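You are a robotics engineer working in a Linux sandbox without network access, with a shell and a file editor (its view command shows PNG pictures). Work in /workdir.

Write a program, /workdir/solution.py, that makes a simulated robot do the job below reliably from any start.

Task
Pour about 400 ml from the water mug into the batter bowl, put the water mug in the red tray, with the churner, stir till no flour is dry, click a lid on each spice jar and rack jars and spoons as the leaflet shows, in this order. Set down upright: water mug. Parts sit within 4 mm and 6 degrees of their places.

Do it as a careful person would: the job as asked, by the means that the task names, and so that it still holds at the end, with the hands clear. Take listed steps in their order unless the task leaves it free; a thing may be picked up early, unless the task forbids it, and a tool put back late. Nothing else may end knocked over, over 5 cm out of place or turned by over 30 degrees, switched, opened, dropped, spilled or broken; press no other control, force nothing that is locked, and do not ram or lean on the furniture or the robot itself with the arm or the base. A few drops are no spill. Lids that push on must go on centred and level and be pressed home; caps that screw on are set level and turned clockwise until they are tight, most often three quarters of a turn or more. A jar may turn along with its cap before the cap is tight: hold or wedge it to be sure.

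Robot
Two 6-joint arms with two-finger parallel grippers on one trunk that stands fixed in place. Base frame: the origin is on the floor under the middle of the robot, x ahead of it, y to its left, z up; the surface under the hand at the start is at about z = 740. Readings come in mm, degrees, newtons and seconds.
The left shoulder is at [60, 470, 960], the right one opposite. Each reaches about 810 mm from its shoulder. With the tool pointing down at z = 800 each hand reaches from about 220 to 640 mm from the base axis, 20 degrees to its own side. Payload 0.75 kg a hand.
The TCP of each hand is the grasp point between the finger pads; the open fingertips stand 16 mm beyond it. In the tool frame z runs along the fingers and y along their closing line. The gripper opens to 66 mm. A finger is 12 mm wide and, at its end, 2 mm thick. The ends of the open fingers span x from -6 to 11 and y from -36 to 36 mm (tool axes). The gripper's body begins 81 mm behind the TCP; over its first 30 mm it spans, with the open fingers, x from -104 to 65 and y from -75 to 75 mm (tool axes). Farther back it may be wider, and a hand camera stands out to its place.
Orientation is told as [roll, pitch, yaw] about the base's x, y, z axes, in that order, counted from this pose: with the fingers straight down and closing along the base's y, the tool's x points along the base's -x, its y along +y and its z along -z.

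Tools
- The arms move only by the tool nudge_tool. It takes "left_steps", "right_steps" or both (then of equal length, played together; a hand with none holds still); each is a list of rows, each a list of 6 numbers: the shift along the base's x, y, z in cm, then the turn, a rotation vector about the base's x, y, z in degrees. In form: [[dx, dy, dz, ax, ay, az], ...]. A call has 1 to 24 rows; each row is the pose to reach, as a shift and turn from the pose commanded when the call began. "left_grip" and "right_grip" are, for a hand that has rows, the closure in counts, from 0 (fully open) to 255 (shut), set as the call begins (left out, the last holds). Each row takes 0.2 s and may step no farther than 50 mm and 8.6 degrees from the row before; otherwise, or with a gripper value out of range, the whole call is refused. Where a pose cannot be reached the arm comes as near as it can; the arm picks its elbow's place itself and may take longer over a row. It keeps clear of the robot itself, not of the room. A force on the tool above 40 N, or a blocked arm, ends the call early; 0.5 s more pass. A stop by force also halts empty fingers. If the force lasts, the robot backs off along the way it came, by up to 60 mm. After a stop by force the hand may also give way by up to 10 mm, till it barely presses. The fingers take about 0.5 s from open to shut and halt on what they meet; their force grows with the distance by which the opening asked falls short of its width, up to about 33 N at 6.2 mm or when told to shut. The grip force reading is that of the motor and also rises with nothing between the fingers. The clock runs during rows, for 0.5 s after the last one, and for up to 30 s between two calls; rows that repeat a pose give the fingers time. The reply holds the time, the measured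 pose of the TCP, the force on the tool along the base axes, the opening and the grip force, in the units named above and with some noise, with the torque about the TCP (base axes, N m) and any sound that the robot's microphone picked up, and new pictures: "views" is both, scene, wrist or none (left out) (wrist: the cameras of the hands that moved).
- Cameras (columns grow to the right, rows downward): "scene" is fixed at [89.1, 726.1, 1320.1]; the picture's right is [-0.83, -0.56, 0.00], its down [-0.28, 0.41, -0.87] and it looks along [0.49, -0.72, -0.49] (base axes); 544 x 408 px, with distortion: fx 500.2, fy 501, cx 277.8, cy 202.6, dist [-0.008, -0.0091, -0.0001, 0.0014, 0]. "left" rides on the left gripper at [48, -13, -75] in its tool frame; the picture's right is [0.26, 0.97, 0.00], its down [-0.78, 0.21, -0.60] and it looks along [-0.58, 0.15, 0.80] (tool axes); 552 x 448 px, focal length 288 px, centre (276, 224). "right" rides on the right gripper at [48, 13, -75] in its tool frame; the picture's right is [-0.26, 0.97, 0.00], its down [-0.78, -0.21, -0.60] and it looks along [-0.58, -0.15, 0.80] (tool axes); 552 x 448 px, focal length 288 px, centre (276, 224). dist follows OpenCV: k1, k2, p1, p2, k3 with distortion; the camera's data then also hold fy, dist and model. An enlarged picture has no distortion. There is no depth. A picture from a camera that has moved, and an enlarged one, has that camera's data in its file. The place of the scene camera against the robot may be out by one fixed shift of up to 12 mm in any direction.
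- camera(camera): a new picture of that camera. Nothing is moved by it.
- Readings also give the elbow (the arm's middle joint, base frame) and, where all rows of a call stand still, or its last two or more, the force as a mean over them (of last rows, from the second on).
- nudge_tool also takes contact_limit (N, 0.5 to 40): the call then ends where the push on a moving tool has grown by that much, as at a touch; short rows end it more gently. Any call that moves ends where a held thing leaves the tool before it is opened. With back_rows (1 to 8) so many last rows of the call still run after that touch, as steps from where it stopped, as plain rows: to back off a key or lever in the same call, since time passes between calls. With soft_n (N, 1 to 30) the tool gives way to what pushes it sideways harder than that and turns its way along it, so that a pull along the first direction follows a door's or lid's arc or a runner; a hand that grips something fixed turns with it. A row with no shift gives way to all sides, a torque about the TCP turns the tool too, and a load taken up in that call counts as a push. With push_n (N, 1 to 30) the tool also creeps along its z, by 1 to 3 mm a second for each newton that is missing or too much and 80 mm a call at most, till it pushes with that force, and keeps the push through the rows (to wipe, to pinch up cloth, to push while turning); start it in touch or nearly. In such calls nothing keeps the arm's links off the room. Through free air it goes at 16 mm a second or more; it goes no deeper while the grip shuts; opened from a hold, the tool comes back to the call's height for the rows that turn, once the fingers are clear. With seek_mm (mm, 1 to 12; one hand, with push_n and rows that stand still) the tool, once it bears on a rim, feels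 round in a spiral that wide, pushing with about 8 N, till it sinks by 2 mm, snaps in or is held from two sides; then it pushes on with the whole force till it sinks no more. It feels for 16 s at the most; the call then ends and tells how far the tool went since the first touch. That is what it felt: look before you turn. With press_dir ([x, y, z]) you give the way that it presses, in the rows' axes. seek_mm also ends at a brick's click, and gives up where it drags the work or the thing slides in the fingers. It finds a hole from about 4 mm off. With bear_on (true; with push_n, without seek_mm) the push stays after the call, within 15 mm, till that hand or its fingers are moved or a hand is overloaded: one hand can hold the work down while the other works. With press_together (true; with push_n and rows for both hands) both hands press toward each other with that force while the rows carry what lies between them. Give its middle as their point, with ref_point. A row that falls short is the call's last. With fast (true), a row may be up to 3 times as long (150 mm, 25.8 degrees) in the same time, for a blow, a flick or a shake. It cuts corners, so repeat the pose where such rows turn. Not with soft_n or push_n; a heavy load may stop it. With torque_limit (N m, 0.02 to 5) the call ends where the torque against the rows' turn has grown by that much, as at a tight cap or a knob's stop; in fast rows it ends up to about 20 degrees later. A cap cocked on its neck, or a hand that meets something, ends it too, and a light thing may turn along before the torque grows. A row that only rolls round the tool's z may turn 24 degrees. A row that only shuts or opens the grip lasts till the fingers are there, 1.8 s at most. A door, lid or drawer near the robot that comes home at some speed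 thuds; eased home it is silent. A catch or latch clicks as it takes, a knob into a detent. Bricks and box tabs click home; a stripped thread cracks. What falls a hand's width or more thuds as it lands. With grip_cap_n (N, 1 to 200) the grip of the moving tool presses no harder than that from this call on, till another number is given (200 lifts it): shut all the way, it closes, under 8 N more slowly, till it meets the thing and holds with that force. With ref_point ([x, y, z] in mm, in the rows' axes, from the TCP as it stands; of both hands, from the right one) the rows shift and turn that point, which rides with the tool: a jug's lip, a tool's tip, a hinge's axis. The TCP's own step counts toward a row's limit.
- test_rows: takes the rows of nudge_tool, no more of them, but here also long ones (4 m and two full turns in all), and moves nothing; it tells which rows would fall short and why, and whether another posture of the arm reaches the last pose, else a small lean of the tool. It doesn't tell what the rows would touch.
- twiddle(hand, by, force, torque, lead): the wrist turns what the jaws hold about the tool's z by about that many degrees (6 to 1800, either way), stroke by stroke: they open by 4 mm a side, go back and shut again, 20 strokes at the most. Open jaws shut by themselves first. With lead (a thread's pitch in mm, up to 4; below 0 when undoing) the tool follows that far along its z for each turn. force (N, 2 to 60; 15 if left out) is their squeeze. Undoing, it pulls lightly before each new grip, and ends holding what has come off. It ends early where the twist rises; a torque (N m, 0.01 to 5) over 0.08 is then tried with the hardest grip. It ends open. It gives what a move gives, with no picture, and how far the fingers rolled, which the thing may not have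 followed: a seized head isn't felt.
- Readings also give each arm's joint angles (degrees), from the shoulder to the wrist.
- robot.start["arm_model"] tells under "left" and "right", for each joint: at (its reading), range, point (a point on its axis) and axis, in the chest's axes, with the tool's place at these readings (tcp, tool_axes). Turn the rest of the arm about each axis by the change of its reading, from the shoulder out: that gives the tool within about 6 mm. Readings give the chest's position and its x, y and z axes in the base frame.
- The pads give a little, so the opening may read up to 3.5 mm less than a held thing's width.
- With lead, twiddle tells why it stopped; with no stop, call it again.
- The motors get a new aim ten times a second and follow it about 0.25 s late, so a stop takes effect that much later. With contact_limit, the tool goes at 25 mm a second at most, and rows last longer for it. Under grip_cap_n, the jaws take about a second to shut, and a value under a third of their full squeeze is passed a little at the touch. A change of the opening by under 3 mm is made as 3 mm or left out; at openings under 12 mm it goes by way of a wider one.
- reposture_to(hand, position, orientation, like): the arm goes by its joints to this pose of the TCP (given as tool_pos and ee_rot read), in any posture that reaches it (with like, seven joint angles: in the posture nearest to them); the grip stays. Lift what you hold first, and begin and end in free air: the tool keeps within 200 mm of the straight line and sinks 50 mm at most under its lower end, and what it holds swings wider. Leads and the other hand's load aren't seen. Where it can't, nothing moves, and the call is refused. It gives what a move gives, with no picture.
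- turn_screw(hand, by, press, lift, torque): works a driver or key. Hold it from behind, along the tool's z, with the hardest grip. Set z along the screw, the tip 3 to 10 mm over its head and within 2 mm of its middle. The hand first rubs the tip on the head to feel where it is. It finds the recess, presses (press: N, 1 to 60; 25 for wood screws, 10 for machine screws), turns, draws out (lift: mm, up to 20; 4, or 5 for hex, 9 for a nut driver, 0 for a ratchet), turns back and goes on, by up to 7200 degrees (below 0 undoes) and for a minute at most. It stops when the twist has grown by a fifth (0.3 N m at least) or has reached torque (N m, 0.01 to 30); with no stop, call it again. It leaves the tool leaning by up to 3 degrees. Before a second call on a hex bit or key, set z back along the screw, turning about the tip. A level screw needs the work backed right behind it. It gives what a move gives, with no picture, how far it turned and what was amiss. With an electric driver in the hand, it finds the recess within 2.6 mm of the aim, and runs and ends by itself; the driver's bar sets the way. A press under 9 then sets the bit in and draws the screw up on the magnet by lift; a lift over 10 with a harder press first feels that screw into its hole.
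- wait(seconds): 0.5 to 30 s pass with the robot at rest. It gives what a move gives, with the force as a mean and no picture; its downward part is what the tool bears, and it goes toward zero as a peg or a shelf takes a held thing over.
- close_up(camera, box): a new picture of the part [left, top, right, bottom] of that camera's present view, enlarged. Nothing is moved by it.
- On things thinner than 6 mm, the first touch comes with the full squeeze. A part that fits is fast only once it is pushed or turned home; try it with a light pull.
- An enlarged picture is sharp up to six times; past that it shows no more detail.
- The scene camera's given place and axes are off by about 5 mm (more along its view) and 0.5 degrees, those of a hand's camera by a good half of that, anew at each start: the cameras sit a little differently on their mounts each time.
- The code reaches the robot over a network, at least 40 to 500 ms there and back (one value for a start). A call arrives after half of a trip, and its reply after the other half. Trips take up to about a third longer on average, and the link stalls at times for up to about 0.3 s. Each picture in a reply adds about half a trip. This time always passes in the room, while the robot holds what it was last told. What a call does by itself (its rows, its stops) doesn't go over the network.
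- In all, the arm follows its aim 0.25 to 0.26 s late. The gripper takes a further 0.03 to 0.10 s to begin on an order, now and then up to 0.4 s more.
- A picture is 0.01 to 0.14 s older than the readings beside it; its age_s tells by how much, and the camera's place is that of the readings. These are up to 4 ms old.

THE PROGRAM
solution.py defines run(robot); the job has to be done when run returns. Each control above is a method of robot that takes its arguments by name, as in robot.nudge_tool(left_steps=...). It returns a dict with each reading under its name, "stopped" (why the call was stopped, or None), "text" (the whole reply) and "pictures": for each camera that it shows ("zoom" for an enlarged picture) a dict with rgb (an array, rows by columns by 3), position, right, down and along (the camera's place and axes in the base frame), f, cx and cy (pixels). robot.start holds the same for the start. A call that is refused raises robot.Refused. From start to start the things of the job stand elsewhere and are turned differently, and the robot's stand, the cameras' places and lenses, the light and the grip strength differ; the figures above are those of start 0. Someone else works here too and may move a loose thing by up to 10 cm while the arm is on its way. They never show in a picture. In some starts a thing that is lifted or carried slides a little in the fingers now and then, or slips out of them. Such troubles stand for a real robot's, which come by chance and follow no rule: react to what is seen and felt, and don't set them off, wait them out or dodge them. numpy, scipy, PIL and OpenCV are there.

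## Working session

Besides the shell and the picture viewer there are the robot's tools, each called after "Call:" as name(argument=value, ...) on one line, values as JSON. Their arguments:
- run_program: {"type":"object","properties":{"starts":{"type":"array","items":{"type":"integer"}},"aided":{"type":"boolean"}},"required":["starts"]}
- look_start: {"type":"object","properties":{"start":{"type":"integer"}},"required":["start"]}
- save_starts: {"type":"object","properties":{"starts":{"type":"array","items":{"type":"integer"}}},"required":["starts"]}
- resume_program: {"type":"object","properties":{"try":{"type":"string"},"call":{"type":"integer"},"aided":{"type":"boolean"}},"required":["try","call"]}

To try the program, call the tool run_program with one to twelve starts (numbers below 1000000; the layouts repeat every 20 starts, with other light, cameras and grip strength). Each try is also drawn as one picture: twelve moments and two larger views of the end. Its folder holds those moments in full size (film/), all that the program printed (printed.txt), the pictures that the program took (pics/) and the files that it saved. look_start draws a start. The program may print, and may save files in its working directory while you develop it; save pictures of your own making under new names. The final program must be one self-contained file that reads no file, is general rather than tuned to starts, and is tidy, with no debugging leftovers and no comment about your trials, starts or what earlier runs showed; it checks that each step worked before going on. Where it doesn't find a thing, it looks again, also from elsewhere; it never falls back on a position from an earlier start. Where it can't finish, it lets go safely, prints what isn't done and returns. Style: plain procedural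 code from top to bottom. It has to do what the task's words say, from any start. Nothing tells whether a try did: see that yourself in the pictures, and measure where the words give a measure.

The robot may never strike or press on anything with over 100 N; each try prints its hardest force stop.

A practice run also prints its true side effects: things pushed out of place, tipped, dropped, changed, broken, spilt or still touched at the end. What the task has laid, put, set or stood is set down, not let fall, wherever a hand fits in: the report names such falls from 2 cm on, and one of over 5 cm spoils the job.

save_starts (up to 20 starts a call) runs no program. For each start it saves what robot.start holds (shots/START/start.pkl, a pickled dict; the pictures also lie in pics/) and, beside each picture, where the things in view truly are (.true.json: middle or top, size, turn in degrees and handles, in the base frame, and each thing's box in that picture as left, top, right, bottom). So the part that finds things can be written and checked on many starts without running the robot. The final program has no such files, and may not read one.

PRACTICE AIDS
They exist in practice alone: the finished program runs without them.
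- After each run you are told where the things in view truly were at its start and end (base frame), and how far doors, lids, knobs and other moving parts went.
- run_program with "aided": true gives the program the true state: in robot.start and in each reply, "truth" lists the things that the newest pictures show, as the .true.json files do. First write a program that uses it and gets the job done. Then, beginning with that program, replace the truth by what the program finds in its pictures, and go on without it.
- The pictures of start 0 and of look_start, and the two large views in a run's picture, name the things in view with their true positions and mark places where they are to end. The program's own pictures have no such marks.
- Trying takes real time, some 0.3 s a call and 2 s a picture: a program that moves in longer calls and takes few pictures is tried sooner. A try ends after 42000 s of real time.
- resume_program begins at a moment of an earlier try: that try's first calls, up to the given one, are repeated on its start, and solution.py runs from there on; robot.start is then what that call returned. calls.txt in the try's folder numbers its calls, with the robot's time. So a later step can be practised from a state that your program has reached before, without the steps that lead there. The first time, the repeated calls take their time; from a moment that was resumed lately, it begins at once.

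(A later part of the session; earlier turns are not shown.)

Call:
run_program(starts=[40,41,42,43,44,45,46,47,48,49,51,57], aided=true)

```text
start 40: the program ran to its end; ended at 1105 s after 685 calls; force stops 0; side effects: none; picture: runs/023_start40/film.png
truly, at the start (base frame, mm): water mug middle [539.0, 286.0, 805.0], turned 109.0 degrees; batter bowl middle [640.0, 100.0, 780.0], turned -92.0 degrees; mug tray top [734.0, 280.0, 745.0], turned -86.0 degrees; churner middle [455.0, 146.0, 756.0], turned -1.0 degrees; teak spice rack middle [688.0, -177.0, 754.0], turned -92.0 degrees; turmeric jar middle [459.0, -82.0, 769.0], turned -33.0 degrees; chilli jar middle [315.0, -185.0, 769.0], turned -129.0 degrees; mustard jar middle [545.0, -298.0, 769.0], turned -46.0 degrees; salt jar middle [547.0, -162.0, 769.0], turned -137.0 degrees; cumin jar middle [460.0, -318.0, 769.0], turned 82.0 degrees; coriander jar middle [373.0, -276.0, 769.0], turned 89.0 degrees; tasting spoon middle [772.0, -436.0, 758.0], turned -78.0 degrees; tasting spoon middle [684.0, -482.0, 758.0], turned -104.0 degrees; steel jar lid middle [376.0, 252.0, 747.0], turned 15.0 degrees; steel jar lid middle [561.0, -58.0, 747.0], turned -102.0 degrees; steel jar lid middle [347.0, 90.0, 747.0], turned 167.0 degrees
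truly, at the end (base frame, mm): water mug middle [539.0, 286.0, 805.0], turned 109.0 degrees; batter bowl middle [640.0, 100.0, 780.0], turned -92.0 degrees; mug tray top [734.0, 280.0, 745.0], turned -86.0 degrees; churner middle [456.0, 145.0, 756.0], turned -1.0 degrees; teak spice rack middle [653.0, -189.0, 754.0], turned -84.0 degrees; turmeric jar middle [681.0, -67.0, 783.0], turned -45.0 degrees; chilli jar middle [687.0, -131.0, 783.0], turned -140.0 degrees; mustard jar middle [693.0, -194.0, 783.0], turned 38.0 degrees; salt jar middle [613.0, -74.0, 783.0], turned -133.0 degrees; cumin jar middle [620.0, -138.0, 783.0], turned 108.0 degrees; coriander jar middle [625.0, -201.0, 783.0], turned 107.0 degrees; tasting spoon middle [772.0, -436.0, 758.0], turned -78.0 degrees; tasting spoon middle [666.0, -264.0, 770.0], turned -154.0 degrees; steel jar lid middle [681.0, -67.0, 808.0], turned -9.0 degrees; steel jar lid middle [687.0, -131.0, 808.0], turned -111.0 degrees; steel jar lid middle [613.0, -74.0, 808.0], turned 136.0 degrees
Not done: rack spoon 1; rack spoon 2.

start 41: the program ran to its end; ended at 1013 s after 522 calls; force stops 0; side effects: none; picture: runs/023_start41/film.png
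truly, at the start (base frame, mm): water mug middle [452.0, 331.0, 805.0], turned -158.0 degrees; batter bowl middle [584.0, 63.0, 780.0], turned -93.0 degrees; mug tray top [622.0, 250.0, 745.0], turned -107.0 degrees; churner middle [450.0, 113.0, 756.0], turned 2.0 degrees; teak spice rack middle [629.0, -243.0, 754.0], turned -91.0 degrees; turmeric jar middle [485.0, -251.0, 769.0], turned 86.0 degrees; chilli jar middle [295.0, 39.0, 769.0], turned 12.0 degrees; mustard jar middle [509.0, -318.0, 769.0], turned 88.0 degrees; salt jar middle [402.0, -280.0, 769.0], turned 46.0 degrees; cumin jar middle [661.0, -519.0, 769.0], turned 92.0 degrees; coriander jar middle [280.0, -264.0, 769.0], turned -162.0 degrees; tasting spoon middle [422.0, -583.0, 758.0], turned 151.0 degrees; tasting spoon middle [570.0, -506.0, 758.0], turned -96.0 degrees; steel jar lid middle [317.0, -43.0, 747.0], turned 149.0 degrees; steel jar lid middle [463.0, -87.0, 747.0], turned 103.0 degrees; steel jar lid middle [490.0, -165.0, 747.0], turned 172.0 degrees
truly, at the end (base frame, mm): water mug middle [452.0, 331.0, 805.0], turned -158.0 degrees; batter bowl middle [584.0, 63.0, 780.0], turned -93.0 degrees; mug tray top [622.0, 250.0, 745.0], turned -107.0 degrees; churner middle [450.0, 113.0, 756.0], turned 2.0 degrees; teak spice rack middle [629.0, -243.0, 754.0], turned -91.0 degrees; turmeric jar middle [670.0, -125.0, 783.0], turned 151.0 degrees; chilli jar middle [670.0, -188.0, 783.0], turned -19.0 degrees; mustard jar middle [669.0, -252.0, 783.0], turned 106.0 degrees; salt jar middle [602.0, -123.0, 783.0], turned 50.0 degrees; cumin jar middle [602.0, -187.0, 783.0], turned 134.0 degrees; coriander jar middle [601.0, -251.0, 783.0], turned -159.0 degrees; tasting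 spoon middle [630.0, -317.0, 772.0], turned 179.0 degrees; tasting spoon middle [629.0, -371.0, 772.0], turned 178.0 degrees; steel jar lid middle [670.0, -188.0, 808.0], turned 122.0 degrees; steel jar lid middle [670.0, -125.0, 808.0], turned 152.0 degrees; steel jar lid middle [602.0, -123.0, 808.0], turned 169.0 degrees
Not done: stir the batter.

start 42: the program ran to its end; ended at 1309 s after 810 calls; force stops 0; side effects: none; picture: runs/023_start42/film.png
truly, at the start (base frame, mm): water mug middle [475.0, 293.0, 805.0], turned -175.0 degrees; batter bowl middle [630.0, 55.0, 780.0], turned -90.0 degrees; mug tray top [641.0, 250.0, 745.0], turned -66.0 degrees; churner middle [455.0, 106.0, 756.0], turned -2.0 degrees; teak spice rack middle [703.0, -225.0, 754.0], turned -88.0 degrees; turmeric jar middle [391.0, -20.0, 769.0], turned -102.0 degrees; chilli jar middle [367.0, 143.0, 769.0], turned -148.0 degrees; mustard jar middle [311.0, -187.0, 769.0], turned 9.0 degrees; salt jar middle [564.0, -271.0, 769.0], turned 11.0 degrees; cumin jar middle [738.0, -559.0, 769.0], turned 167.0 degrees; coriander jar middle [519.0, 190.0, 769.0], turned -74.0 degrees; tasting spoon middle [385.0, -357.0, 758.0], turned -171.0 degrees; tasting spoon middle [599.0, -542.0, 758.0], turned -91.0 degrees; steel jar lid middle [544.0, -81.0, 747.0], turned 103.0 degrees; steel jar lid middle [567.0, -168.0, 747.0], turned 97.0 degrees; steel jar lid middle [551.0, -387.0, 747.0], turned -78.0 degrees
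truly, at the end (base frame, mm): water mug middle [475.0, 293.0, 805.0], turned -175.0 degrees; batter bowl middle [630.0, 55.0, 780.0], turned -90.0 degrees; mug tray top [641.0, 250.0, 745.0], turned -66.0 degrees; churner middle [459.0, 106.0, 756.0], turned -1.0 degrees; teak spice rack middle [664.0, -240.0, 754.0], turned -83.0 degrees; turmeric jar middle [689.0, -117.0, 783.0], turned -134.0 degrees; chilli jar middle [697.0, -180.0, 783.0], turned -171.0 degrees; mustard jar middle [705.0, -244.0, 783.0], turned 13.0 degrees; salt jar middle [622.0, -124.0, 783.0], turned 14.0 degrees; cumin jar middle [630.0, -189.0, 783.0], turned -143.0 degrees; coriander jar middle [637.0, -252.0, 783.0], turned 180.0 degrees; tasting spoon middle [671.0, -312.0, 772.0], turned -172.0 degrees; tasting spoon middle [679.0, -367.0, 772.0], turned -173.0 degrees; steel jar lid middle [637.0, -252.0, 808.0], turned 101.0 degrees; steel jar lid middle [689.0, -117.0, 808.0], turned 88.0 degrees; steel jar lid middle [705.0, -244.0, 808.0], turned -36.0 degrees
All done.

start 43: the program ran to its end; ended at 5225 s after 4054 calls; force stops 1, the hardest at 51 N; side effects: none; picture: runs/023_start43/film.png
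truly, at the start (base frame, mm): water mug middle [497.0, 390.0, 805.0], turned 115.0 degrees; batter bowl middle [637.0, 202.0, 780.0], turned -176.0 degrees; mug tray top [751.0, 380.0, 745.0], turned -88.0 degrees; churner middle [405.0, 246.0, 756.0], turned -1.0 degrees; teak spice rack middle [632.0, -89.0, 754.0], turned -88.0 degrees; turmeric jar middle [507.0, -93.0, 769.0], turned -70.0 degrees; chilli jar middle [489.0, 117.0, 769.0], turned 177.0 degrees; mustard jar middle [451.0, -18.0, 769.0], turned -175.0 degrees; salt jar middle [339.0, 31.0, 769.0], turned 99.0 degrees; cumin jar middle [512.0, -167.0, 769.0], turned 18.0 degrees; coriander jar middle [330.0, 194.0, 769.0], turned -17.0 degrees; tasting spoon middle [695.0, -349.0, 758.0], turned -98.0 degrees; tasting spoon middle [605.0, -343.0, 758.0], turned -109.0 degrees; steel jar lid middle [424.0, 55.0, 747.0], turned -92.0 degrees; steel jar lid middle [306.0, -225.0, 747.0], turned 17.0 degrees; steel jar lid middle [235.0, 54.0, 747.0], turned -147.0 degrees
truly, at the end (base frame, mm): water mug middle [497.0, 390.0, 805.0], turned 115.0 degrees; batter bowl middle [637.0, 202.0, 780.0], turned -176.0 degrees; mug tray top [751.0, 380.0, 745.0], turned -88.0 degrees; churner middle [407.0, 247.0, 756.0], turned -3.0 degrees; teak spice rack middle [599.0, -109.0, 754.0], turned -88.0 degrees; turmeric jar middle [283.0, -33.0, 769.0], turned -44.0 degrees; chilli jar middle [485.0, 112.0, 769.0], turned 174.0 degrees; mustard jar middle [451.0, -23.0, 769.0], turned 180.0 degrees; salt jar middle [336.0, 22.0, 769.0], turned 97.0 degrees; cumin jar middle [390.0, -124.0, 769.0], turned 31.0 degrees; coriander jar middle [324.0, 187.0, 769.0], turned -21.0 degrees; tasting spoon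 middle [606.0, -245.0, 772.0], turned -172.0 degrees; tasting spoon middle [612.0, -194.0, 772.0], turned -167.0 degrees; steel jar lid middle [324.0, 187.0, 794.0], turned -91.0 degrees; steel jar lid middle [451.0, -23.0, 794.0], turned 16.0 degrees; steel jar lid middle [485.0, 112.0, 794.0], turned 170.0 degrees
Not done: rack the turmeric jar; rack the chilli jar; rack the mustard jar; rack the salt jar; rack the cumin jar; rack the coriander jar; rack spoon 2; rack spoon 1.

start 44: the program ran to its end; ended at 1157 s after 752 calls; force stops 0; side effects: none; picture: runs/023_start44/film.png
truly, at the start (base frame, mm): water mug middle [464.0, 339.0, 805.0], turned -172.0 degrees; batter bowl middle [553.0, 109.0, 780.0], turned -87.0 degrees; mug tray top [667.0, 327.0, 745.0], turned -80.0 degrees; churner middle [405.0, 146.0, 756.0], turned -1.0 degrees; teak spice rack middle [637.0, -169.0, 754.0], turned -94.0 degrees; turmeric jar middle [486.0, -285.0, 769.0], turned -118.0 degrees; chilli jar middle [405.0, -283.0, 769.0], turned -146.0 degrees; mustard jar middle [436.0, -365.0, 769.0], turned -110.0 degrees; salt jar middle [500.0, -155.0, 769.0], turned -151.0 degrees; cumin jar middle [364.0, -516.0, 769.0], turned -37.0 degrees; coriander jar middle [418.0, -106.0, 769.0], turned 131.0 degrees; tasting spoon middle [651.0, -429.0, 758.0], turned -92.0 degrees; tasting spoon middle [573.0, -434.0, 758.0], turned -84.0 degrees; steel jar lid middle [413.0, -9.0, 747.0], turned -88.0 degrees; steel jar lid middle [241.0, -202.0, 747.0], turned -165.0 degrees; steel jar lid middle [302.0, 69.0, 747.0], turned 28.0 degrees
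truly, at the end (base frame, mm): water mug middle [464.0, 339.0, 805.0], turned -172.0 degrees; batter bowl middle [553.0, 109.0, 780.0], turned -87.0 degrees; mug tray top [667.0, 327.0, 745.0], turned -80.0 degrees; churner middle [408.0, 143.0, 756.0], turned 0.0 degrees; teak spice rack middle [617.0, -180.0, 754.0], turned -94.0 degrees; turmeric jar middle [665.0, -63.0, 783.0], turned -109.0 degrees; mustard jar middle [656.0, -191.0, 783.0], turned -91.0 degrees; salt jar middle [596.0, -60.0, 783.0], turned -150.0 degrees; cumin jar middle [593.0, -123.0, 783.0], turned 29.0 degrees; coriander jar middle [588.0, -187.0, 783.0], turned 121.0 degrees; tasting spoon middle [609.0, -306.0, 772.0], turned 177.0 degrees; tasting spoon middle [613.0, -252.0, 772.0], turned 176.0 degrees; steel jar lid middle [596.0, -60.0, 808.0], turned -104.0 degrees; steel jar lid middle [588.0, -187.0, 808.0], turned -1.0 degrees; steel jar lid middle [660.0, -128.0, 808.0], turned 57.0 degrees; steel jar lid middle [656.0, -191.0, 808.0], turned -163.0 degrees
All done.

start 45: the program ran to its end; ended at 950 s after 609 calls; force stops 0; side effects: none; picture: runs/023_start45/film.png
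truly, at the start (base frame, mm): water mug middle [495.0, 242.0, 805.0], turned 120.0 degrees; batter bowl middle [606.0, 53.0, 780.0], turned -94.0 degrees; mug tray top [710.0, 269.0, 745.0], turned -73.0 degrees; churner middle [365.0, 122.0, 756.0], turned 10.0 degrees; teak spice rack middle [643.0, -245.0, 754.0], turned -95.0 degrees; turmeric jar middle [600.0, -589.0, 769.0], turned -16.0 degrees; chilli jar middle [284.0, -298.0, 769.0], turned -68.0 degrees; mustard jar middle [603.0, -459.0, 769.0], turned -147.0 degrees; salt jar middle [512.0, -202.0, 769.0], turned 125.0 degrees; cumin jar middle [418.0, -146.0, 769.0], turned 14.0 degrees; coriander jar middle [500.0, -359.0, 769.0], turned 64.0 degrees; tasting spoon middle [691.0, -562.0, 758.0], turned -100.0 degrees; tasting spoon middle [501.0, -629.0, 758.0], turned -134.0 degrees; steel jar lid middle [299.0, -66.0, 747.0], turned -103.0 degrees; steel jar lid middle [382.0, -309.0, 747.0], turned -5.0 degrees; steel jar lid middle [436.0, -219.0, 747.0], turned -102.0 degrees
truly, at the end (base frame, mm): water mug middle [495.0, 242.0, 805.0], turned 120.0 degrees; batter bowl middle [606.0, 53.0, 780.0], turned -94.0 degrees; mug tray top [710.0, 269.0, 745.0], turned -73.0 degrees; churner middle [368.0, 121.0, 756.0], turned 10.0 degrees; teak spice rack middle [643.0, -245.0, 754.0], turned -95.0 degrees; turmeric jar middle [693.0, -129.0, 783.0], turned 25.0 degrees; chilli jar middle [688.0, -193.0, 783.0], turned -138.0 degrees; mustard jar middle [683.0, -256.0, 783.0], turned -114.0 degrees; salt jar middle [625.0, -124.0, 783.0], turned 128.0 degrees; cumin jar middle [620.0, -187.0, 783.0], turned 6.0 degrees; coriander jar middle [615.0, -251.0, 783.0], turned 86.0 degrees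; tasting spoon middle [633.0, -372.0, 772.0], turned 174.0 degrees; tasting spoon middle [638.0, -321.0, 772.0], turned 174.0 degrees; steel jar lid middle [620.0, -187.0, 808.0], turned -127.0 degrees; steel jar lid middle [615.0, -251.0, 808.0], turned 5.0 degrees; steel jar lid middle [688.0, -193.0, 808.0], turned 161.0 degrees
All done.

start 46: the program ran to its end; ended at 1223 s after 763 calls; force stops 0; side effects: none; picture: runs/023_start46/film.png
truly, at the start (base frame, mm): water mug middle [466.0, 435.0, 805.0], turned 74.0 degrees; batter bowl middle [673.0, 148.0, 780.0], turned -83.0 degrees; mug tray top [680.0, 334.0, 745.0], turned -84.0 degrees; churner middle [441.0, 163.0, 756.0], turned 3.0 degrees; teak spice rack middle [669.0, -143.0, 754.0], turned -90.0 degrees; turmeric jar middle [297.0, -296.0, 769.0], turned -66.0 degrees; chilli jar middle [346.0, 114.0, 769.0], turned -40.0 degrees; mustard jar middle [550.0, -386.0, 769.0], turned 149.0 degrees; salt jar middle [524.0, -157.0, 769.0], turned -151.0 degrees; cumin jar middle [314.0, -117.0, 769.0], turned -115.0 degrees; coriander jar middle [521.0, 67.0, 769.0], turned 93.0 degrees; tasting spoon middle [742.0, -396.0, 758.0], turned -70.0 degrees; tasting spoon middle [640.0, -406.0, 758.0], turned -96.0 degrees; steel jar lid middle [537.0, -299.0, 747.0], turned -26.0 degrees; steel jar lid middle [362.0, -32.0, 747.0], turned 98.0 degrees; steel jar lid middle [461.0, -44.0, 747.0], turned 43.0 degrees
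truly, at the end (base frame, mm): water mug middle [466.0, 435.0, 805.0], turned 74.0 degrees; batter bowl middle [673.0, 148.0, 780.0], turned -83.0 degrees; churner middle [444.0, 161.0, 756.0], turned 4.0 degrees; teak spice rack middle [629.0, -159.0, 754.0], turned -80.0 degrees; turmeric jar middle [647.0, -36.0, 783.0], turned -65.0 degrees; chilli jar middle [658.0, -98.0, 783.0], turned -56.0 degrees; mustard jar middle [669.0, -161.0, 783.0], turned -178.0 degrees; salt jar middle [580.0, -47.0, 783.0], turned -143.0 degrees; cumin jar middle [591.0, -110.0, 783.0], turned -119.0 degrees; coriander jar middle [603.0, -173.0, 783.0], turned 88.0 degrees; tasting spoon middle [650.0, -286.0, 772.0], turned -170.0 degrees; tasting spoon middle [642.0, -232.0, 772.0], turned -170.0 degrees; steel jar lid middle [580.0, -47.0, 808.0], turned -3.0 degrees; steel jar lid middle [658.0, -98.0, 808.0], turned 93.0 degrees; steel jar lid middle [603.0, -173.0, 808.0], turned 49.0 degrees; steel jar lid middle [647.0, -36.0, 808.0], turned -23.0 degrees
All done.

start 47: the program ran to its end; ended at 971 s after 596 calls; force stops 0; side effects: none; picture: runs/023_start47/film.png
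truly, at the start (base frame, mm): water mug middle [501.0, 367.0, 805.0], turned -84.0 degrees; batter bowl middle [604.0, 107.0, 780.0], turned -98.0 degrees; mug tray top [691.0, 313.0, 745.0], turned -87.0 degrees; churner middle [383.0, 139.0, 756.0], turned 4.0 degrees; teak spice rack middle [620.0, -179.0, 754.0], turned -90.0 degrees; turmeric jar middle [484.0, -315.0, 769.0], turned 178.0 degrees; chilli jar middle [445.0, -83.0, 769.0], turned -78.0 degrees; mustard jar middle [518.0, -385.0, 769.0], turned 163.0 degrees; salt jar middle [612.0, -394.0, 769.0], turned -70.0 degrees; cumin jar middle [279.0, -38.0, 769.0], turned 77.0 degrees; coriander jar middle [312.0, 42.0, 769.0], turned -66.0 degrees; tasting spoon middle [651.0, -507.0, 758.0], turned -16.0 degrees; tasting spoon middle [481.0, -516.0, 758.0], turned -145.0 degrees; steel jar lid middle [306.0, -124.0, 747.0], turned -106.0 degrees; steel jar lid middle [481.0, -177.0, 747.0], turned -127.0 degrees; steel jar lid middle [302.0, -212.0, 747.0], turned 1.0 degrees
truly, at the end (base frame, mm): water mug middle [501.0, 367.0, 805.0], turned -84.0 degrees; batter bowl middle [604.0, 107.0, 780.0], turned -98.0 degrees; mug tray top [691.0, 313.0, 745.0], turned -87.0 degrees; churner middle [386.0, 138.0, 756.0], turned 5.0 degrees; teak spice rack middle [620.0, -179.0, 754.0], turned -90.0 degrees; chilli jar middle [659.0, -124.0, 783.0], turned -77.0 degrees; mustard jar middle [660.0, -188.0, 783.0], turned -165.0 degrees; steel jar lid middle [660.0, -60.0, 808.0], turned -20.0 degrees
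All done.

start 48: the program ran to its end; ended at 1468 s after 808 calls; force stops 0; side effects: none; picture: runs/023_start48/film.png
truly, at the start (base frame, mm): water mug middle [506.0, 306.0, 805.0], turned -77.0 degrees; batter bowl middle [578.0, 101.0, 780.0], turned -93.0 degrees; mug tray top [721.0, 303.0, 745.0], turned -82.0 degrees; churner middle [401.0, 161.0, 756.0], turned 2.0 degrees; teak spice rack middle [642.0, -174.0, 754.0], turned -91.0 degrees; turmeric jar middle [454.0, -194.0, 769.0], turned -19.0 degrees; chilli jar middle [340.0, 178.0, 769.0], turned -170.0 degrees; mustard jar middle [764.0, -499.0, 769.0], turned 57.0 degrees; salt jar middle [314.0, 67.0, 769.0], turned -67.0 degrees; cumin jar middle [334.0, -221.0, 769.0], turned 47.0 degrees; coriander jar middle [420.0, -115.0, 769.0], turned -136.0 degrees; tasting spoon middle [593.0, -433.0, 758.0], turned 147.0 degrees; tasting spoon middle [489.0, -489.0, 758.0], turned 95.0 degrees; steel jar lid middle [512.0, -111.0, 747.0], turned -56.0 degrees; steel jar lid middle [332.0, -63.0, 747.0], turned -64.0 degrees; steel jar lid middle [249.0, -77.0, 747.0], turned 59.0 degrees
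truly, at the end (base frame, mm): water mug middle [506.0, 306.0, 805.0], turned -77.0 degrees; batter bowl middle [578.0, 101.0, 780.0], turned -93.0 degrees; mug tray top [721.0, 303.0, 745.0], turned -82.0 degrees; churner middle [403.0, 161.0, 756.0], turned 1.0 degrees; teak spice rack middle [627.0, -182.0, 754.0], turned -91.0 degrees; turmeric jar middle [669.0, -63.0, 783.0], turned -25.0 degrees; chilli jar middle [667.0, -128.0, 783.0], turned 153.0 degrees; mustard jar middle [667.0, -191.0, 783.0], turned 101.0 degrees; salt jar middle [600.0, -63.0, 783.0], turned -94.0 degrees; cumin jar middle [599.0, -126.0, 783.0], turned 48.0 degrees; coriander jar middle [599.0, -191.0, 783.0], turned -139.0 degrees; tasting spoon middle [624.0, -310.0, 772.0], turned 179.0 degrees; tasting spoon middle [626.0, -256.0, 772.0], turned -180.0 degrees; steel jar lid middle [599.0, -191.0, 808.0], turned -54.0 degrees; steel jar lid middle [667.0, -128.0, 808.0], turned -84.0 degrees; steel jar lid middle [600.0, -63.0, 808.0], turned 0.0 degrees
All done.

start 49: the program ran to its end; ended at 990 s after 605 calls; force stops 0; side effects: none; picture: runs/023_start49/film.png
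truly, at the start (base frame, mm): water mug middle [494.0, 290.0, 805.0], turned 113.0 degrees; batter bowl middle [582.0, 108.0, 780.0], turned -90.0 degrees; mug tray top [723.0, 315.0, 745.0], turned -95.0 degrees; churner middle [398.0, 190.0, 756.0], turned -2.0 degrees; teak spice rack middle [634.0, -180.0, 754.0], turned -88.0 degrees; turmeric jar middle [260.0, -265.0, 769.0], turned -128.0 degrees; chilli jar middle [517.0, -42.0, 769.0], turned -82.0 degrees; mustard jar middle [367.0, -490.0, 769.0], turned 174.0 degrees; salt jar middle [505.0, -230.0, 769.0], turned 99.0 degrees; cumin jar middle [458.0, -298.0, 769.0], turned 88.0 degrees; coriander jar middle [324.0, -10.0, 769.0], turned -67.0 degrees; tasting spoon middle [739.0, -470.0, 758.0], turned -132.0 degrees; tasting spoon middle [588.0, -436.0, 758.0], turned -77.0 degrees; steel jar lid middle [411.0, -128.0, 747.0], turned 83.0 degrees; steel jar lid middle [507.0, -119.0, 747.0], turned -99.0 degrees; steel jar lid middle [374.0, -358.0, 747.0], turned 52.0 degrees
truly, at the end (base frame, mm): water mug middle [494.0, 290.0, 805.0], turned 113.0 degrees; batter bowl middle [582.0, 108.0, 780.0], turned -90.0 degrees; mug tray top [723.0, 315.0, 745.0], turned -95.0 degrees; churner middle [400.0, 189.0, 756.0], turned 0.0 degrees; teak spice rack middle [620.0, -187.0, 754.0], turned -88.0 degrees; turmeric jar middle [656.0, -68.0, 783.0], turned 157.0 degrees; chilli jar middle [658.0, -131.0, 783.0], turned -79.0 degrees; mustard jar middle [660.0, -195.0, 783.0], turned -142.0 degrees; salt jar middle [588.0, -70.0, 783.0], turned 107.0 degrees; cumin jar middle [590.0, -133.0, 783.0], turned 106.0 degrees; coriander jar middle [592.0, -197.0, 783.0], turned -92.0 degrees; tasting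 spoon middle [625.0, -315.0, 772.0], turned -179.0 degrees; tasting spoon middle [622.0, -261.0, 772.0], turned -178.0 degrees; steel jar lid middle [588.0, -70.0, 808.0], turned 75.0 degrees; steel jar lid middle [658.0, -131.0, 808.0], turned -83.0 degrees; steel jar lid middle [590.0, -133.0, 808.0], turned 73.0 degrees
All done.

start 51: the program ran to its end; ended at 1677 s after 788 calls; force stops 0; side effects: none; picture: runs/023_start51/film.png
truly, at the start (base frame, mm): water mug middle [495.0, 392.0, 805.0], turned 120.0 degrees; batter bowl middle [614.0, 203.0, 780.0], turned -87.0 degrees; mug tray top [639.0, 380.0, 745.0], turned -88.0 degrees; churner middle [397.0, 266.0, 756.0], turned -3.0 degrees; teak spice rack middle [630.0, -90.0, 754.0], turned -90.0 degrees; turmeric jar middle [473.0, -75.0, 769.0], turned -62.0 degrees; chilli jar middle [474.0, 115.0, 769.0], turned 167.0 degrees; mustard jar middle [655.0, -290.0, 769.0], turned -102.0 degrees; salt jar middle [354.0, -73.0, 769.0], turned 115.0 degrees; cumin jar middle [512.0, -447.0, 769.0], turned 155.0 degrees; coriander jar middle [386.0, 72.0, 769.0], turned 81.0 degrees; tasting spoon middle [725.0, -436.0, 758.0], turned -13.0 degrees; tasting spoon middle [585.0, -331.0, 758.0], turned -87.0 degrees; steel jar lid middle [323.0, 285.0, 747.0], turned -25.0 degrees; steel jar lid middle [438.0, -2.0, 747.0], turned -108.0 degrees; steel jar lid middle [337.0, -158.0, 747.0], turned 128.0 degrees
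truly, at the end (base frame, mm): water mug middle [495.0, 392.0, 805.0], turned 120.0 degrees; batter bowl middle [614.0, 203.0, 780.0], turned -87.0 degrees; mug tray top [639.0, 380.0, 745.0], turned -88.0 degrees; churner middle [400.0, 267.0, 756.0], turned -4.0 degrees; teak spice rack middle [603.0, -136.0, 754.0], turned -86.0 degrees; turmeric jar middle [635.0, -15.0, 783.0], turned -67.0 degrees; chilli jar middle [639.0, -80.0, 783.0], turned 147.0 degrees; salt jar middle [567.0, -19.0, 783.0], turned 102.0 degrees; coriander jar middle [575.0, -147.0, 783.0], turned 62.0 degrees; tasting spoon middle [613.0, -265.0, 772.0], turned -172.0 degrees; tasting spoon middle [607.0, -211.0, 772.0], turned -176.0 degrees; steel jar lid middle [639.0, -80.0, 808.0], turned -51.0 degrees; steel jar lid middle [575.0, -147.0, 808.0], turned -126.0 degrees; steel jar lid middle [567.0, -19.0, 808.0], turned 121.0 degrees; steel jar lid middle [635.0, -15.0, 808.0], turned 132.0 degrees; steel jar lid middle [572.0, -83.0, 808.0], turned -100.0 degrees
Not done: rack spoon 1.

start 57: the program ran to its end; ended at 1500 s after 870 calls; force stops 0; side effects: none; picture: runs/023_start57/film.png
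truly, at the start (base frame, mm): water mug middle [442.0, 376.0, 805.0], turned -138.0 degrees; batter bowl middle [582.0, 102.0, 780.0], turned -92.0 degrees; mug tray top [675.0, 295.0, 745.0], turned -75.0 degrees; churner middle [441.0, 143.0, 756.0], turned -1.0 degrees; teak spice rack middle [615.0, -174.0, 754.0], turned -92.0 degrees; turmeric jar middle [450.0, -532.0, 769.0], turned 0.0 degrees; chilli jar middle [346.0, 101.0, 769.0], turned -161.0 degrees; mustard jar middle [426.0, -453.0, 769.0], turned 153.0 degrees; salt jar middle [408.0, -115.0, 769.0], turned 93.0 degrees; cumin jar middle [745.0, -354.0, 769.0], turned 118.0 degrees; coriander jar middle [490.0, -49.0, 769.0], turned 71.0 degrees; tasting spoon middle [720.0, -441.0, 758.0], turned -4.0 degrees; tasting spoon middle [334.0, -156.0, 758.0], turned 86.0 degrees; steel jar lid middle [525.0, 257.0, 747.0], turned -87.0 degrees; steel jar lid middle [242.0, -176.0, 747.0], turned -78.0 degrees; steel jar lid middle [469.0, -227.0, 747.0], turned -65.0 degrees
truly, at the end (base frame, mm): water mug middle [442.0, 376.0, 805.0], turned -138.0 degrees; batter bowl middle [582.0, 102.0, 780.0], turned -92.0 degrees; mug tray top [675.0, 295.0, 745.0], turned -75.0 degrees; churner middle [441.0, 143.0, 756.0], turned -1.0 degrees; teak spice rack middle [615.0, -174.0, 754.0], turned -92.0 degrees; turmeric jar middle [659.0, -57.0, 783.0], turned 35.0 degrees; chilli jar middle [657.0, -121.0, 783.0], turned 175.0 degrees; mustard jar middle [654.0, -184.0, 783.0], turned -170.0 degrees; salt jar middle [591.0, -54.0, 783.0], turned 84.0 degrees; cumin jar middle [589.0, -118.0, 783.0], turned 141.0 degrees; coriander jar middle [586.0, -182.0, 783.0], turned 74.0 degrees; tasting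 spoon middle [720.0, -441.0, 758.0], turned -4.0 degrees; tasting spoon middle [367.0, -167.0, 758.0], turned 62.0 degrees; steel jar lid middle [657.0, -121.0, 808.0], turned -137.0 degrees; steel jar lid middle [586.0, -182.0, 808.0], turned -124.0 degrees; steel jar lid middle [591.0, -54.0, 808.0], turned -63.0 degrees
Not done: stir the batter; rack spoon 2; rack spoon 1.
```

```bash
cd /workdir; for s in 40 41 42 43 44 45 46 47 48 49 51 57; do echo "== $s"; grep -h '!!!\|REFUSED\|TEXT' runs/023_start$s/dbg.txt | grep -v 'snap' | cut -c1-170 | head -24; done
```

```text
== 40
[384] TEXT stopped in row 6 (right hand): the held thing left the tool; the commanded pose is now the measured one
[386] !!! While trying to draw the rack near: the rack is not where it was.
[662] !!! While trying to rack spoon 1: spoon 1 is off the middle of its slot.
[673] !!! While trying to rack spoon 1: the spoon 1 is not where it was.
[681] !!! While trying to rack spoon 1: no hand can bring the spoon 1 to its place.
[681] !!! While trying to rack spoon 1: no hand can bring the spoon 1 to its place.
[681] !!! While trying to rack spoon 1: no hand can bring the spoon 1 to its place.
[681] !!! While trying to rack spoon 1: no hand can bring the spoon 1 to its place.
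[681] !!! While trying to rack spoon 2: no hand can bring the spoon 2 to its place.
[681] !!! While trying to rack spoon 2: no hand can bring the spoon 2 to its place.
[681] !!! While trying to rack spoon 2: no hand can bring the spoon 2 to its place.
[681] !!! While trying to rack spoon 2: no hand can bring the spoon 2 to its place.
[681] !!! While trying to rack spoon 2: no hand can bring the spoon 2 to its place.
[681] !!! While trying to rack spoon 2: no hand can bring the spoon 2 to its place.
[685] !!! Not done: rack spoon 1; rack spoon 2.
== 41
[64] !!! While trying to stir the batter: no hand reaches both the churner and the bowl.
[65] !!! While trying to stir the batter: no hand reaches both the churner and the bowl.
[65] !!! While trying to stir the batter: no hand reaches both the churner and the bowl.
[65] !!! While trying to stir the batter: no hand reaches both the churner and the bowl.
[65] !!! While trying to stir the batter: no hand reaches both the churner and the bowl.
[522] !!! Not done: stir the batter.
== 42
[81] !!! While trying to stir the batter: the bowl has moved.
[749] !!! While trying to rack spoon 1: spoon 1 is off the middle of its slot.
[810] !!! All done.
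== 43
[373] TEXT stopped in row 1 (right hand): the force on the tool passed its limit at 51 N (the readings are from after the stop); the commanded pose is now the measured on
[485] !!! While trying to rack the turmeric jar: the turmeric does not go in.
[589] !!! While trying to rack the turmeric jar: the turmeric does not go in.
[712] !!! While trying to rack the turmeric jar: the turmeric does not go in.
[821] !!! While trying to rack the turmeric jar: the turmeric does not go in.
[944] !!! While trying to rack the turmeric jar: the turmeric does not go in.
[1052] !!! While trying to rack the chilli jar: the chilli does not go in.
[1169] !!! While trying to rack the chilli jar: the chilli does not go in.
[1289] !!! While trying to rack the chilli jar: the chilli does not go in.
[1404] !!! While trying to rack the chilli jar: the chilli does not go in.
[1501] !!! While trying to rack the chilli jar: the chilli does not go in.
[1611] !!! While trying to rack the mustard jar: the mustard does not go in.
[1724] !!! While trying to rack the mustard jar: the mustard does not go in.
[1840] !!! While trying to rack the mustard jar: the mustard does not go in.
[1960] !!! While trying to rack the mustard jar: the mustard does not go in.
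[2063] !!! While trying to rack the mustard jar: the mustard does not go in.
[2181] !!! While trying to rack the salt jar: the salt does not go in.
[2301] !!! While trying to rack the salt jar: the salt does not go in.
[2428] !!! While trying to rack the salt jar: the salt does not go in.
[2544] !!! While trying to rack the salt jar: the salt does not go in.
[2666] !!! While trying to rack the salt jar: the salt does not go in.
[2796] !!! While trying to rack the cumin jar: the cumin does not go in.
[2920] !!! While trying to rack the cumin jar: the cumin does not go in.
[3044] !!! While trying to rack the cumin jar: the cumin does not go in.
== 44
[487] !!! While trying to rack the chilli jar: the chilli jar sticks in its hole.
[506] !!! While trying to rack the chilli jar: the chilli is not where it was.
[752] !!! All done.
== 45
[580] !!! While trying to rack spoon 1: spoon 1 is off the middle of its slot.
[609] !!! All done.
== 46
[117] !!! While trying to close the chilli jar: the lid 5 is not where it was.
[338] TEXT stopped in row 9 (right hand): the held thing left the tool; the commanded pose is now the measured one
[340] !!! While trying to draw the rack near: the rack is not where it was.
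[563] !!! While trying to rack the salt jar: the salt jar sticks in its hole.
[763] !!! All done.
== 47
[596] !!! All done.
== 48
[503] !!! While trying to rack the chilli jar: the chilli jar sticks in its hole.
[519] !!! While trying to rack the chilli jar: the chilli has moved.
[749] !!! While trying to rack spoon 2: spoon 2 is off the middle of its slot.
[808] !!! All done.
== 49
[605] !!! All done.
== 51
[365] TEXT stopped in row 3 (right hand): the held thing left the tool; the commanded pose is now the measured one
[367] !!! While trying to draw the rack near: the rack is not where it was.
[387] TEXT stopped in row 3 (right hand): the held thing left the tool; the commanded pose is now the measured one
[389] !!! While trying to draw the rack near: the rack is not where it was.
[405] !!! While trying to draw the rack near: the rack is not where it was.
[669] !!! While trying to rack spoon 1: the spoon 1 is not in the fingers.
[784] !!! While trying to rack spoon 1: the spoon 1 has not been found.
[784] !!! While trying to rack spoon 1: the spoon 1 has not been found.
[784] !!! While trying to rack spoon 1: the spoon 1 has not been found.
[784] !!! While trying to rack spoon 1: the spoon 1 has not been found.
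[784] !!! While trying to rack spoon 1: the spoon 1 has not been found.
[788] !!! Not done: rack spoon 1.
== 57
[70] !!! While trying to stir the batter: no hand reaches both the churner and the bowl.
[71] !!! While trying to stir the batter: no hand reaches both the churner and the bowl.
[71] !!! While trying to stir the batter: no hand reaches both the churner and the bowl.
[71] !!! While trying to stir the batter: no hand reaches both the churner and the bowl.
[71] !!! While trying to stir the batter: no hand reaches both the churner and the bowl.
[127] TEXT right hand out of reach, approached as far as the arm can: row 4 (row 4: the arm would meet the robot's body; short by 4.0 mm and 0.0 degrees)
[129] TEXT right hand out of reach, approached as far as the arm can: row 1 (row 1: the arm would meet the robot's body; short by 3.0 mm and 0.0 degrees)
[130] TEXT right hand out of reach, approached as far as the arm can: row 1 (row 1: the arm would meet the robot's body; short by 4.0 mm and 0.0 degrees)
[131] TEXT right hand out of reach, approached as far as the arm can: row 1 (row 1: the arm would meet the robot's body; short by 3.0 mm and 0.0 degrees)
[134] TEXT right hand out of reach, approached as far as the arm can: row 1 (row 1: the arm would meet the robot's body; short by 8.0 mm and 1.0 degrees)
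[135] TEXT right hand out of reach, approached as far as the arm can: row 1 (row 1: the arm would meet the robot's body; short by 3.0 mm and 0.0 degrees)
[476] !!! While trying to rack the mustard jar: the mustard jar sticks in its hole.
[496] !!! While trying to rack the mustard jar: the mustard has moved.
[588] !!! While trying to rack the mustard jar: the mustard does not go in.
[615] !!! While trying to rack the mustard jar: the mustard is not where it was.
[782] !!! While trying to rack spoon 2: the rack is not where it was.
[856] !!! While trying to rack spoon 2: the spoon 2 is not in the fingers.
[866] !!! While trying to rack spoon 2: the rack has not been found.
[866] !!! While trying to rack spoon 2: the rack has not been found.
[866] !!! While trying to rack spoon 2: the rack has not been found.
[866] !!! While trying to rack spoon 2: the rack has not been found.
[866] !!! While trying to rack spoon 1: the rack has not been found.
[866] !!! While trying to rack spoon 1: the rack has not been found.
[866] !!! While trying to rack spoon 1: the rack has not been found.
```

```bash
cd /workdir; for s in 40 42 43 44 46 48 49 51; do echo "== $s"; awk '/===== draw the rack/,/===== rack the/' runs/023_start$s/dbg.txt | awk '/GRIP rack/,0' | cut -c1-190 | head -22; done
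```

```text
== 40
[373] GRIP rack r tilt25 sw-26 c2.8 r695
[378]   sight rack match 0.93 shown 0.66 [-0.2 -0.1  0.8] [ 0. -0. -0.] d 210.0
[378]   seen rack [ 691.8 -179.3] -92.4 TRUE [688.0, -177.0, 754.0] yaw -92.0 tilt 0 z [740.0, 768.0]
[381]   sight rack match 0.79 shown 0.57 [-0.1  0.5  0.4] [-0.  -0.   0.1] d 170.7
[383]   gap 23.7 off [1.9 0.1 0.1] [-2.3  0.3  1.8]
[384] TEXT stopped in row 6 (right hand): the held thing left the tool; the commanded pose is now the measured one
[386] !!! While trying to draw the rack near: the rack is not where it was.
[395] FIND 3 []
[395] GRIP salt r tilt0 sw0 c0.0 r573
[398]   sight salt match 1.00 shown 1.00 [-0.1  0.3 -0.9] [-0.   0.   0.9] d 227.0
[398]   seen salt [ 546.3 -166.8] 2.5 TRUE [542.0, -165.0, 769.0] yaw -136.0 tilt 0 z [740.0, 798.0]
[400]   sight salt match 0.97 shown 1.00 [ 0.5  0.2 -0.9] [-0.  0. -0.] d 178.0
[400]   sight salt match 0.97 shown 1.00 [ 0.4  0.1 -0.8] [-0.  0. -0.] d 178.0
[405]   gap 46.2 off [-0.4 -0.   0.3] [12.4  7.4 -0.6]
[407]   sight salt match 0.71 shown 0.57 [-0.5 -0.3  0.1] [-0. -0. -0.] d 145.1
[407] PUT salt r tilt0 sw0 c0.0 r494
[416]   lower 9 -0.5 [ 0.9  0.  14.2 -0.3  0. ] -> [-1.   0.1  0.5  0.4  0. ] [-1.9 -2.5  7.1]
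[418] GRIP rack r tilt31 sw-26 c0.2 r688
[422]   sight rack match 0.93 shown 0.65 [-0.2  0.4  0.3] [ 0.  -0.   0.1] d 217.3
[422]   seen rack [ 684.6 -178.7] -91.2 TRUE [681.0, -176.0, 754.0] yaw -91.0 tilt 0 z [740.0, 768.0]
[425]   sight rack match 0.89 shown 0.59 [-0.4 -0.   0.1] [-0.  -0.   0.1] d 170.8
[428]   gap 23.7 off [ 1.4 -0.7  0.2] [-11.6  -6.6   3.2]
== 42
[404] GRIP rack r tilt30 sw-19 c1.0 r695
[407]   sight rack match 1.00 shown 0.57 [-0.5  0.1 -0. ] [-0. -0. -0.] d 210.8
[407]   seen rack [ 709.8 -222.8] -88.3 TRUE [703.0, -225.0, 754.0] yaw -88.0 tilt 0 z [740.0, 768.0]
[410]   sight rack match 0.89 shown 0.60 [0.  0.2 0.1] [-0.  -0.   0.1] d 170.4
[412]   gap 23.6 off [2.5 0.9 0.3] [-9.7 -5.9  2.7]
[417]   sight rack match 1.00 shown 0.55 [ 1.1 -1.4  0.1] [-0.  -0.   0.2] d 208.8
[417]   seen rack [ 670.9 -238. ] -82.8 TRUE [664.0, -240.0, 754.0] yaw -83.0 tilt 0 z [740.0, 768.0]
[417] ===== rack the turmeric jar sim 737.1 cpu 48.7
== 43
[356] GRIP rack r tilt31 sw-31 c0.9 r687
[360]   sight rack match 1.00 shown 0.54 [ 0.  -0.1  0.1] [-0.   0.   0.1] d 206.9
[360]   seen rack [633.3 -91.4] -87.7 TRUE [632.0, -89.0, 754.0] yaw -88.0 tilt 0 z [740.0, 768.0]
[363]   sight rack match 0.93 shown 0.60 [-0.5  0.6  0.1] [-0. -0.  0.] d 169.1
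[373] TEXT stopped in row 1 (right hand): the force on the tool passed its limit at 51 N (the readings are from after the stop); the commanded pose is now the measured one
[373]   gap 15.4 off [16.7 12.2  3.6] [-4.8 -5.3  1.7]
[379]   sight rack match 0.73 shown 0.72 [ 5.5  4.3 -0.4] [-0.  -0.  -7.7] d 213.8
[379]   seen rack [ 600.9 -124.7] -88.0 TRUE [599.0, -110.0, 754.0] yaw -88.0 tilt 0 z [740.0, 768.0]
[379] ===== rack the turmeric jar sim 677.2 cpu 50.6
== 44
[308] GRIP rack r tilt20 sw-31 c2.5 r651
[312]   sight rack match 0.93 shown 0.64 [ 0.1 -0.1  0.3] [-0.  0. -0.] d 214.7
[312]   seen rack [ 639.9 -174.1] -94.8 TRUE [637.0, -169.0, 754.0] yaw -94.0 tilt 0 z [740.0, 768.0]
[315]   sight rack match 0.84 shown 0.53 [-0.2  0.3  0.1] [-0.  0.  0.] d 171.7
[319]   gap 23.0 off [0.8 0.7 0.2] [ 3.9  3.2 -0.6]
[325]   sight rack match 0.95 shown 0.66 [ 0.5 -2.  -0. ] [-0.   0.   0.4] d 213.6
[325]   seen rack [ 619.8 -184.5] -94.2 TRUE [617.0, -180.0, 754.0] yaw -94.0 tilt 0 z [740.0, 768.0]
[325] ===== rack the turmeric jar sim 558.9 cpu 48.4
== 46
[327] GRIP rack r tilt25 sw-28 c3.6 r690
[332]   sight rack match 0.98 shown 0.62 [-0.1  0.4  0.6] [-0.  0. -0.] d 214.5
[332]   seen rack [ 668.8 -143.6] -90.4 TRUE [669.0, -143.0, 754.0] yaw -90.0 tilt 0 z [740.0, 768.0]
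[335]   sight rack match 0.86 shown 0.54 [-0.2  0.   0.7] [-0.   0.   0.1] d 172.9
[337]   gap 23.4 off [ 1.9  0.4 -0.1] [2.4 0.8 1.5]
[338] TEXT stopped in row 9 (right hand): the held thing left the tool; the commanded pose is now the measured one
[340] !!! While trying to draw the rack near: the rack is not where it was.
[349] FIND 3 []
[349] GRIP salt r tilt0 sw0 c0.0 r559
[352]   sight salt match 1.00 shown 1.00 [ 0.2  0.4 -0.8] [-0.  0.  1.] d 230.8
[352]   seen salt [ 523.8 -157.3] 1.1 TRUE [524.0, -157.0, 769.0] yaw -151.0 tilt 0 z [740.0, 798.0]
[354]   sight salt match 0.97 shown 1.00 [ 0.6  0.2 -0.8] [-0.  0.  0.] d 181.8
[354]   sight salt match 1.00 shown 1.00 [ 0.6  0.3 -0.9] [-0.  0.  0.] d 181.8
[359]   gap 46.8 off [-0.6 -0.1 -0.5] [-6.8 -4.6  0.9]
[361]   sight salt match 0.76 shown 0.57 [ 0.1  0.4 -0.1] [-0.  0.  0.] d 147.3
[361] PUT salt r tilt0 sw0 c0.0 r424
[370]   lower 9 -0.5 [ 0.2  0.3 13.   0.1 -0. ] -> [-0.2  0.5  0.5  0.2 -0.1] [1.8 0.5 2.4]
[372] GRIP rack r tilt20 sw-22 c1.2 r662
[376]   sight rack match 0.97 shown 0.66 [-0.4  0.4  0.2] [-0.   0.   0.1] d 210.6
[376]   seen rack [ 641.7 -152.1] -83.5 TRUE [642.0, -152.0, 754.0] yaw -83.0 tilt 0 z [740.0, 768.0]
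[379]   sight rack match 0.75 shown 0.55 [-0.2 -0.   0.4] [-0.   0.   0.1] d 173.9
[382]   gap 23.0 off [2.  0.2 0.4] [-5.9 -2.7  2.5]
== 48
[326] GRIP rack r tilt20 sw-27 c0.4 r649
[331]   sight rack match 0.96 shown 0.59 [-0.2 -0.4  0.3] [-0.  -0.  -0.1] d 210.5
[331]   seen rack [ 637.7 -174.3] -90.9 TRUE [642.0, -174.0, 754.0] yaw -91.0 tilt 0 z [740.0, 768.0]
[334]   sight rack match 0.71 shown 0.49 [-0.4  0.8 -0.1] [-0.  -0.   0.1] d 167.8
[338]   gap 23.1 off [ 0.6  0.3 -0. ] [12.5  8.6  0.2]
[343]   sight rack match 0.98 shown 0.58 [ 0.9 -3.1  0.3] [-0.  -0.   0.1] d 207.6
[343]   seen rack [ 622.  -181.9] -90.6 TRUE [627.0, -182.0, 754.0] yaw -91.0 tilt 0 z [740.0, 768.0]
[343] ===== rack the turmeric jar sim 703.6 cpu 48.5
== 49
[296] GRIP rack r tilt20 sw-24 c0.2 r652
[301]   sight rack match 1.00 shown 0.71 [-0.2  0.3  0.3] [-0.  -0.   0.1] d 211.9
[301]   seen rack [ 640.2 -170.5] -87.4 TRUE [634.0, -180.0, 754.0] yaw -88.0 tilt 0 z [740.0, 768.0]
[304]   sight rack match 0.82 shown 0.61 [-0.1  0.5  0.2] [-0. -0. -0.] d 171.0
[306]   gap 22.9 off [ 1.2  1.2 -1.2] [0.1 0.6 3. ]
[311]   sight rack match 0.96 shown 0.73 [ 0.7 -1.3  0.5] [-0. -0. -0.] d 210.9
[311]   seen rack [ 626.2 -177.7] -87.6 TRUE [620.0, -187.0, 754.0] yaw -88.0 tilt 0 z [740.0, 768.0]
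[311] ===== rack the turmeric jar sim 550.2 cpu 48.6
== 51
[354] GRIP rack r tilt25 sw-33 c2.4 r682
[358]   sight rack match 0.93 shown 0.64 [-0.2  0.3  0.2] [-0.   0.   0.1] d 205.8
[358]   seen rack [629.7 -94.2] -89.9 TRUE [630.0, -90.0, 754.0] yaw -90.0 tilt 0 z [740.0, 768.0]
[361]   sight rack match 0.79 shown 0.57 [-0.3  0.1  0.1] [-0.   0.   0.1] d 163.5
[364]   gap 21.4 off [2.6 0.4 2.1] [10.   7.6  0.9]
[365] TEXT stopped in row 3 (right hand): the held thing left the tool; the commanded pose is now the measured one
[367] !!! While trying to draw the rack near: the rack is not where it was.
[378] FIND 3 []
[378] GRIP rack r tilt25 sw-33 c3.2 r685
[381]   sight rack match 1.00 shown 0.67 [-0.3 -0.1  0.1] [-0.   0.   0.1] d 204.3
[381]   seen rack [630.  -89.2] -90.2 TRUE [631.0, -85.0, 754.0] yaw -90.0 tilt 0 z [740.0, 768.0]
[385]   sight rack match 0.79 shown 0.57 [-0.3  0.7 -0.1] [-0.   0.   0.1] d 163.2
[387] TEXT stopped in row 3 (right hand): the held thing left the tool; the commanded pose is now the measured one
[389] !!! While trying to draw the rack near: the rack is not where it was.
[399] FIND 3 []
[399] GRIP rack r tilt25 sw-33 c3.6 r687
[402]   sight rack match 0.95 shown 0.65 [-0.2  0.2 -0.1] [-0.  0. -0.] d 204.9
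[402]   seen rack [631.5 -87.3] -90.2 TRUE [632.0, -83.0, 754.0] yaw -90.0 tilt 0 z [740.0, 768.0]
[405]   sight rack match 0.00 shown 0.57 [0. 0. 0.] [0. 0. 0.] d 165.2
[405] !!! While trying to draw the rack near: the rack is not where it was.
[415] FIND 3 []
[415] ===== rack the turmeric jar sim 881.4 cpu 52.4
```

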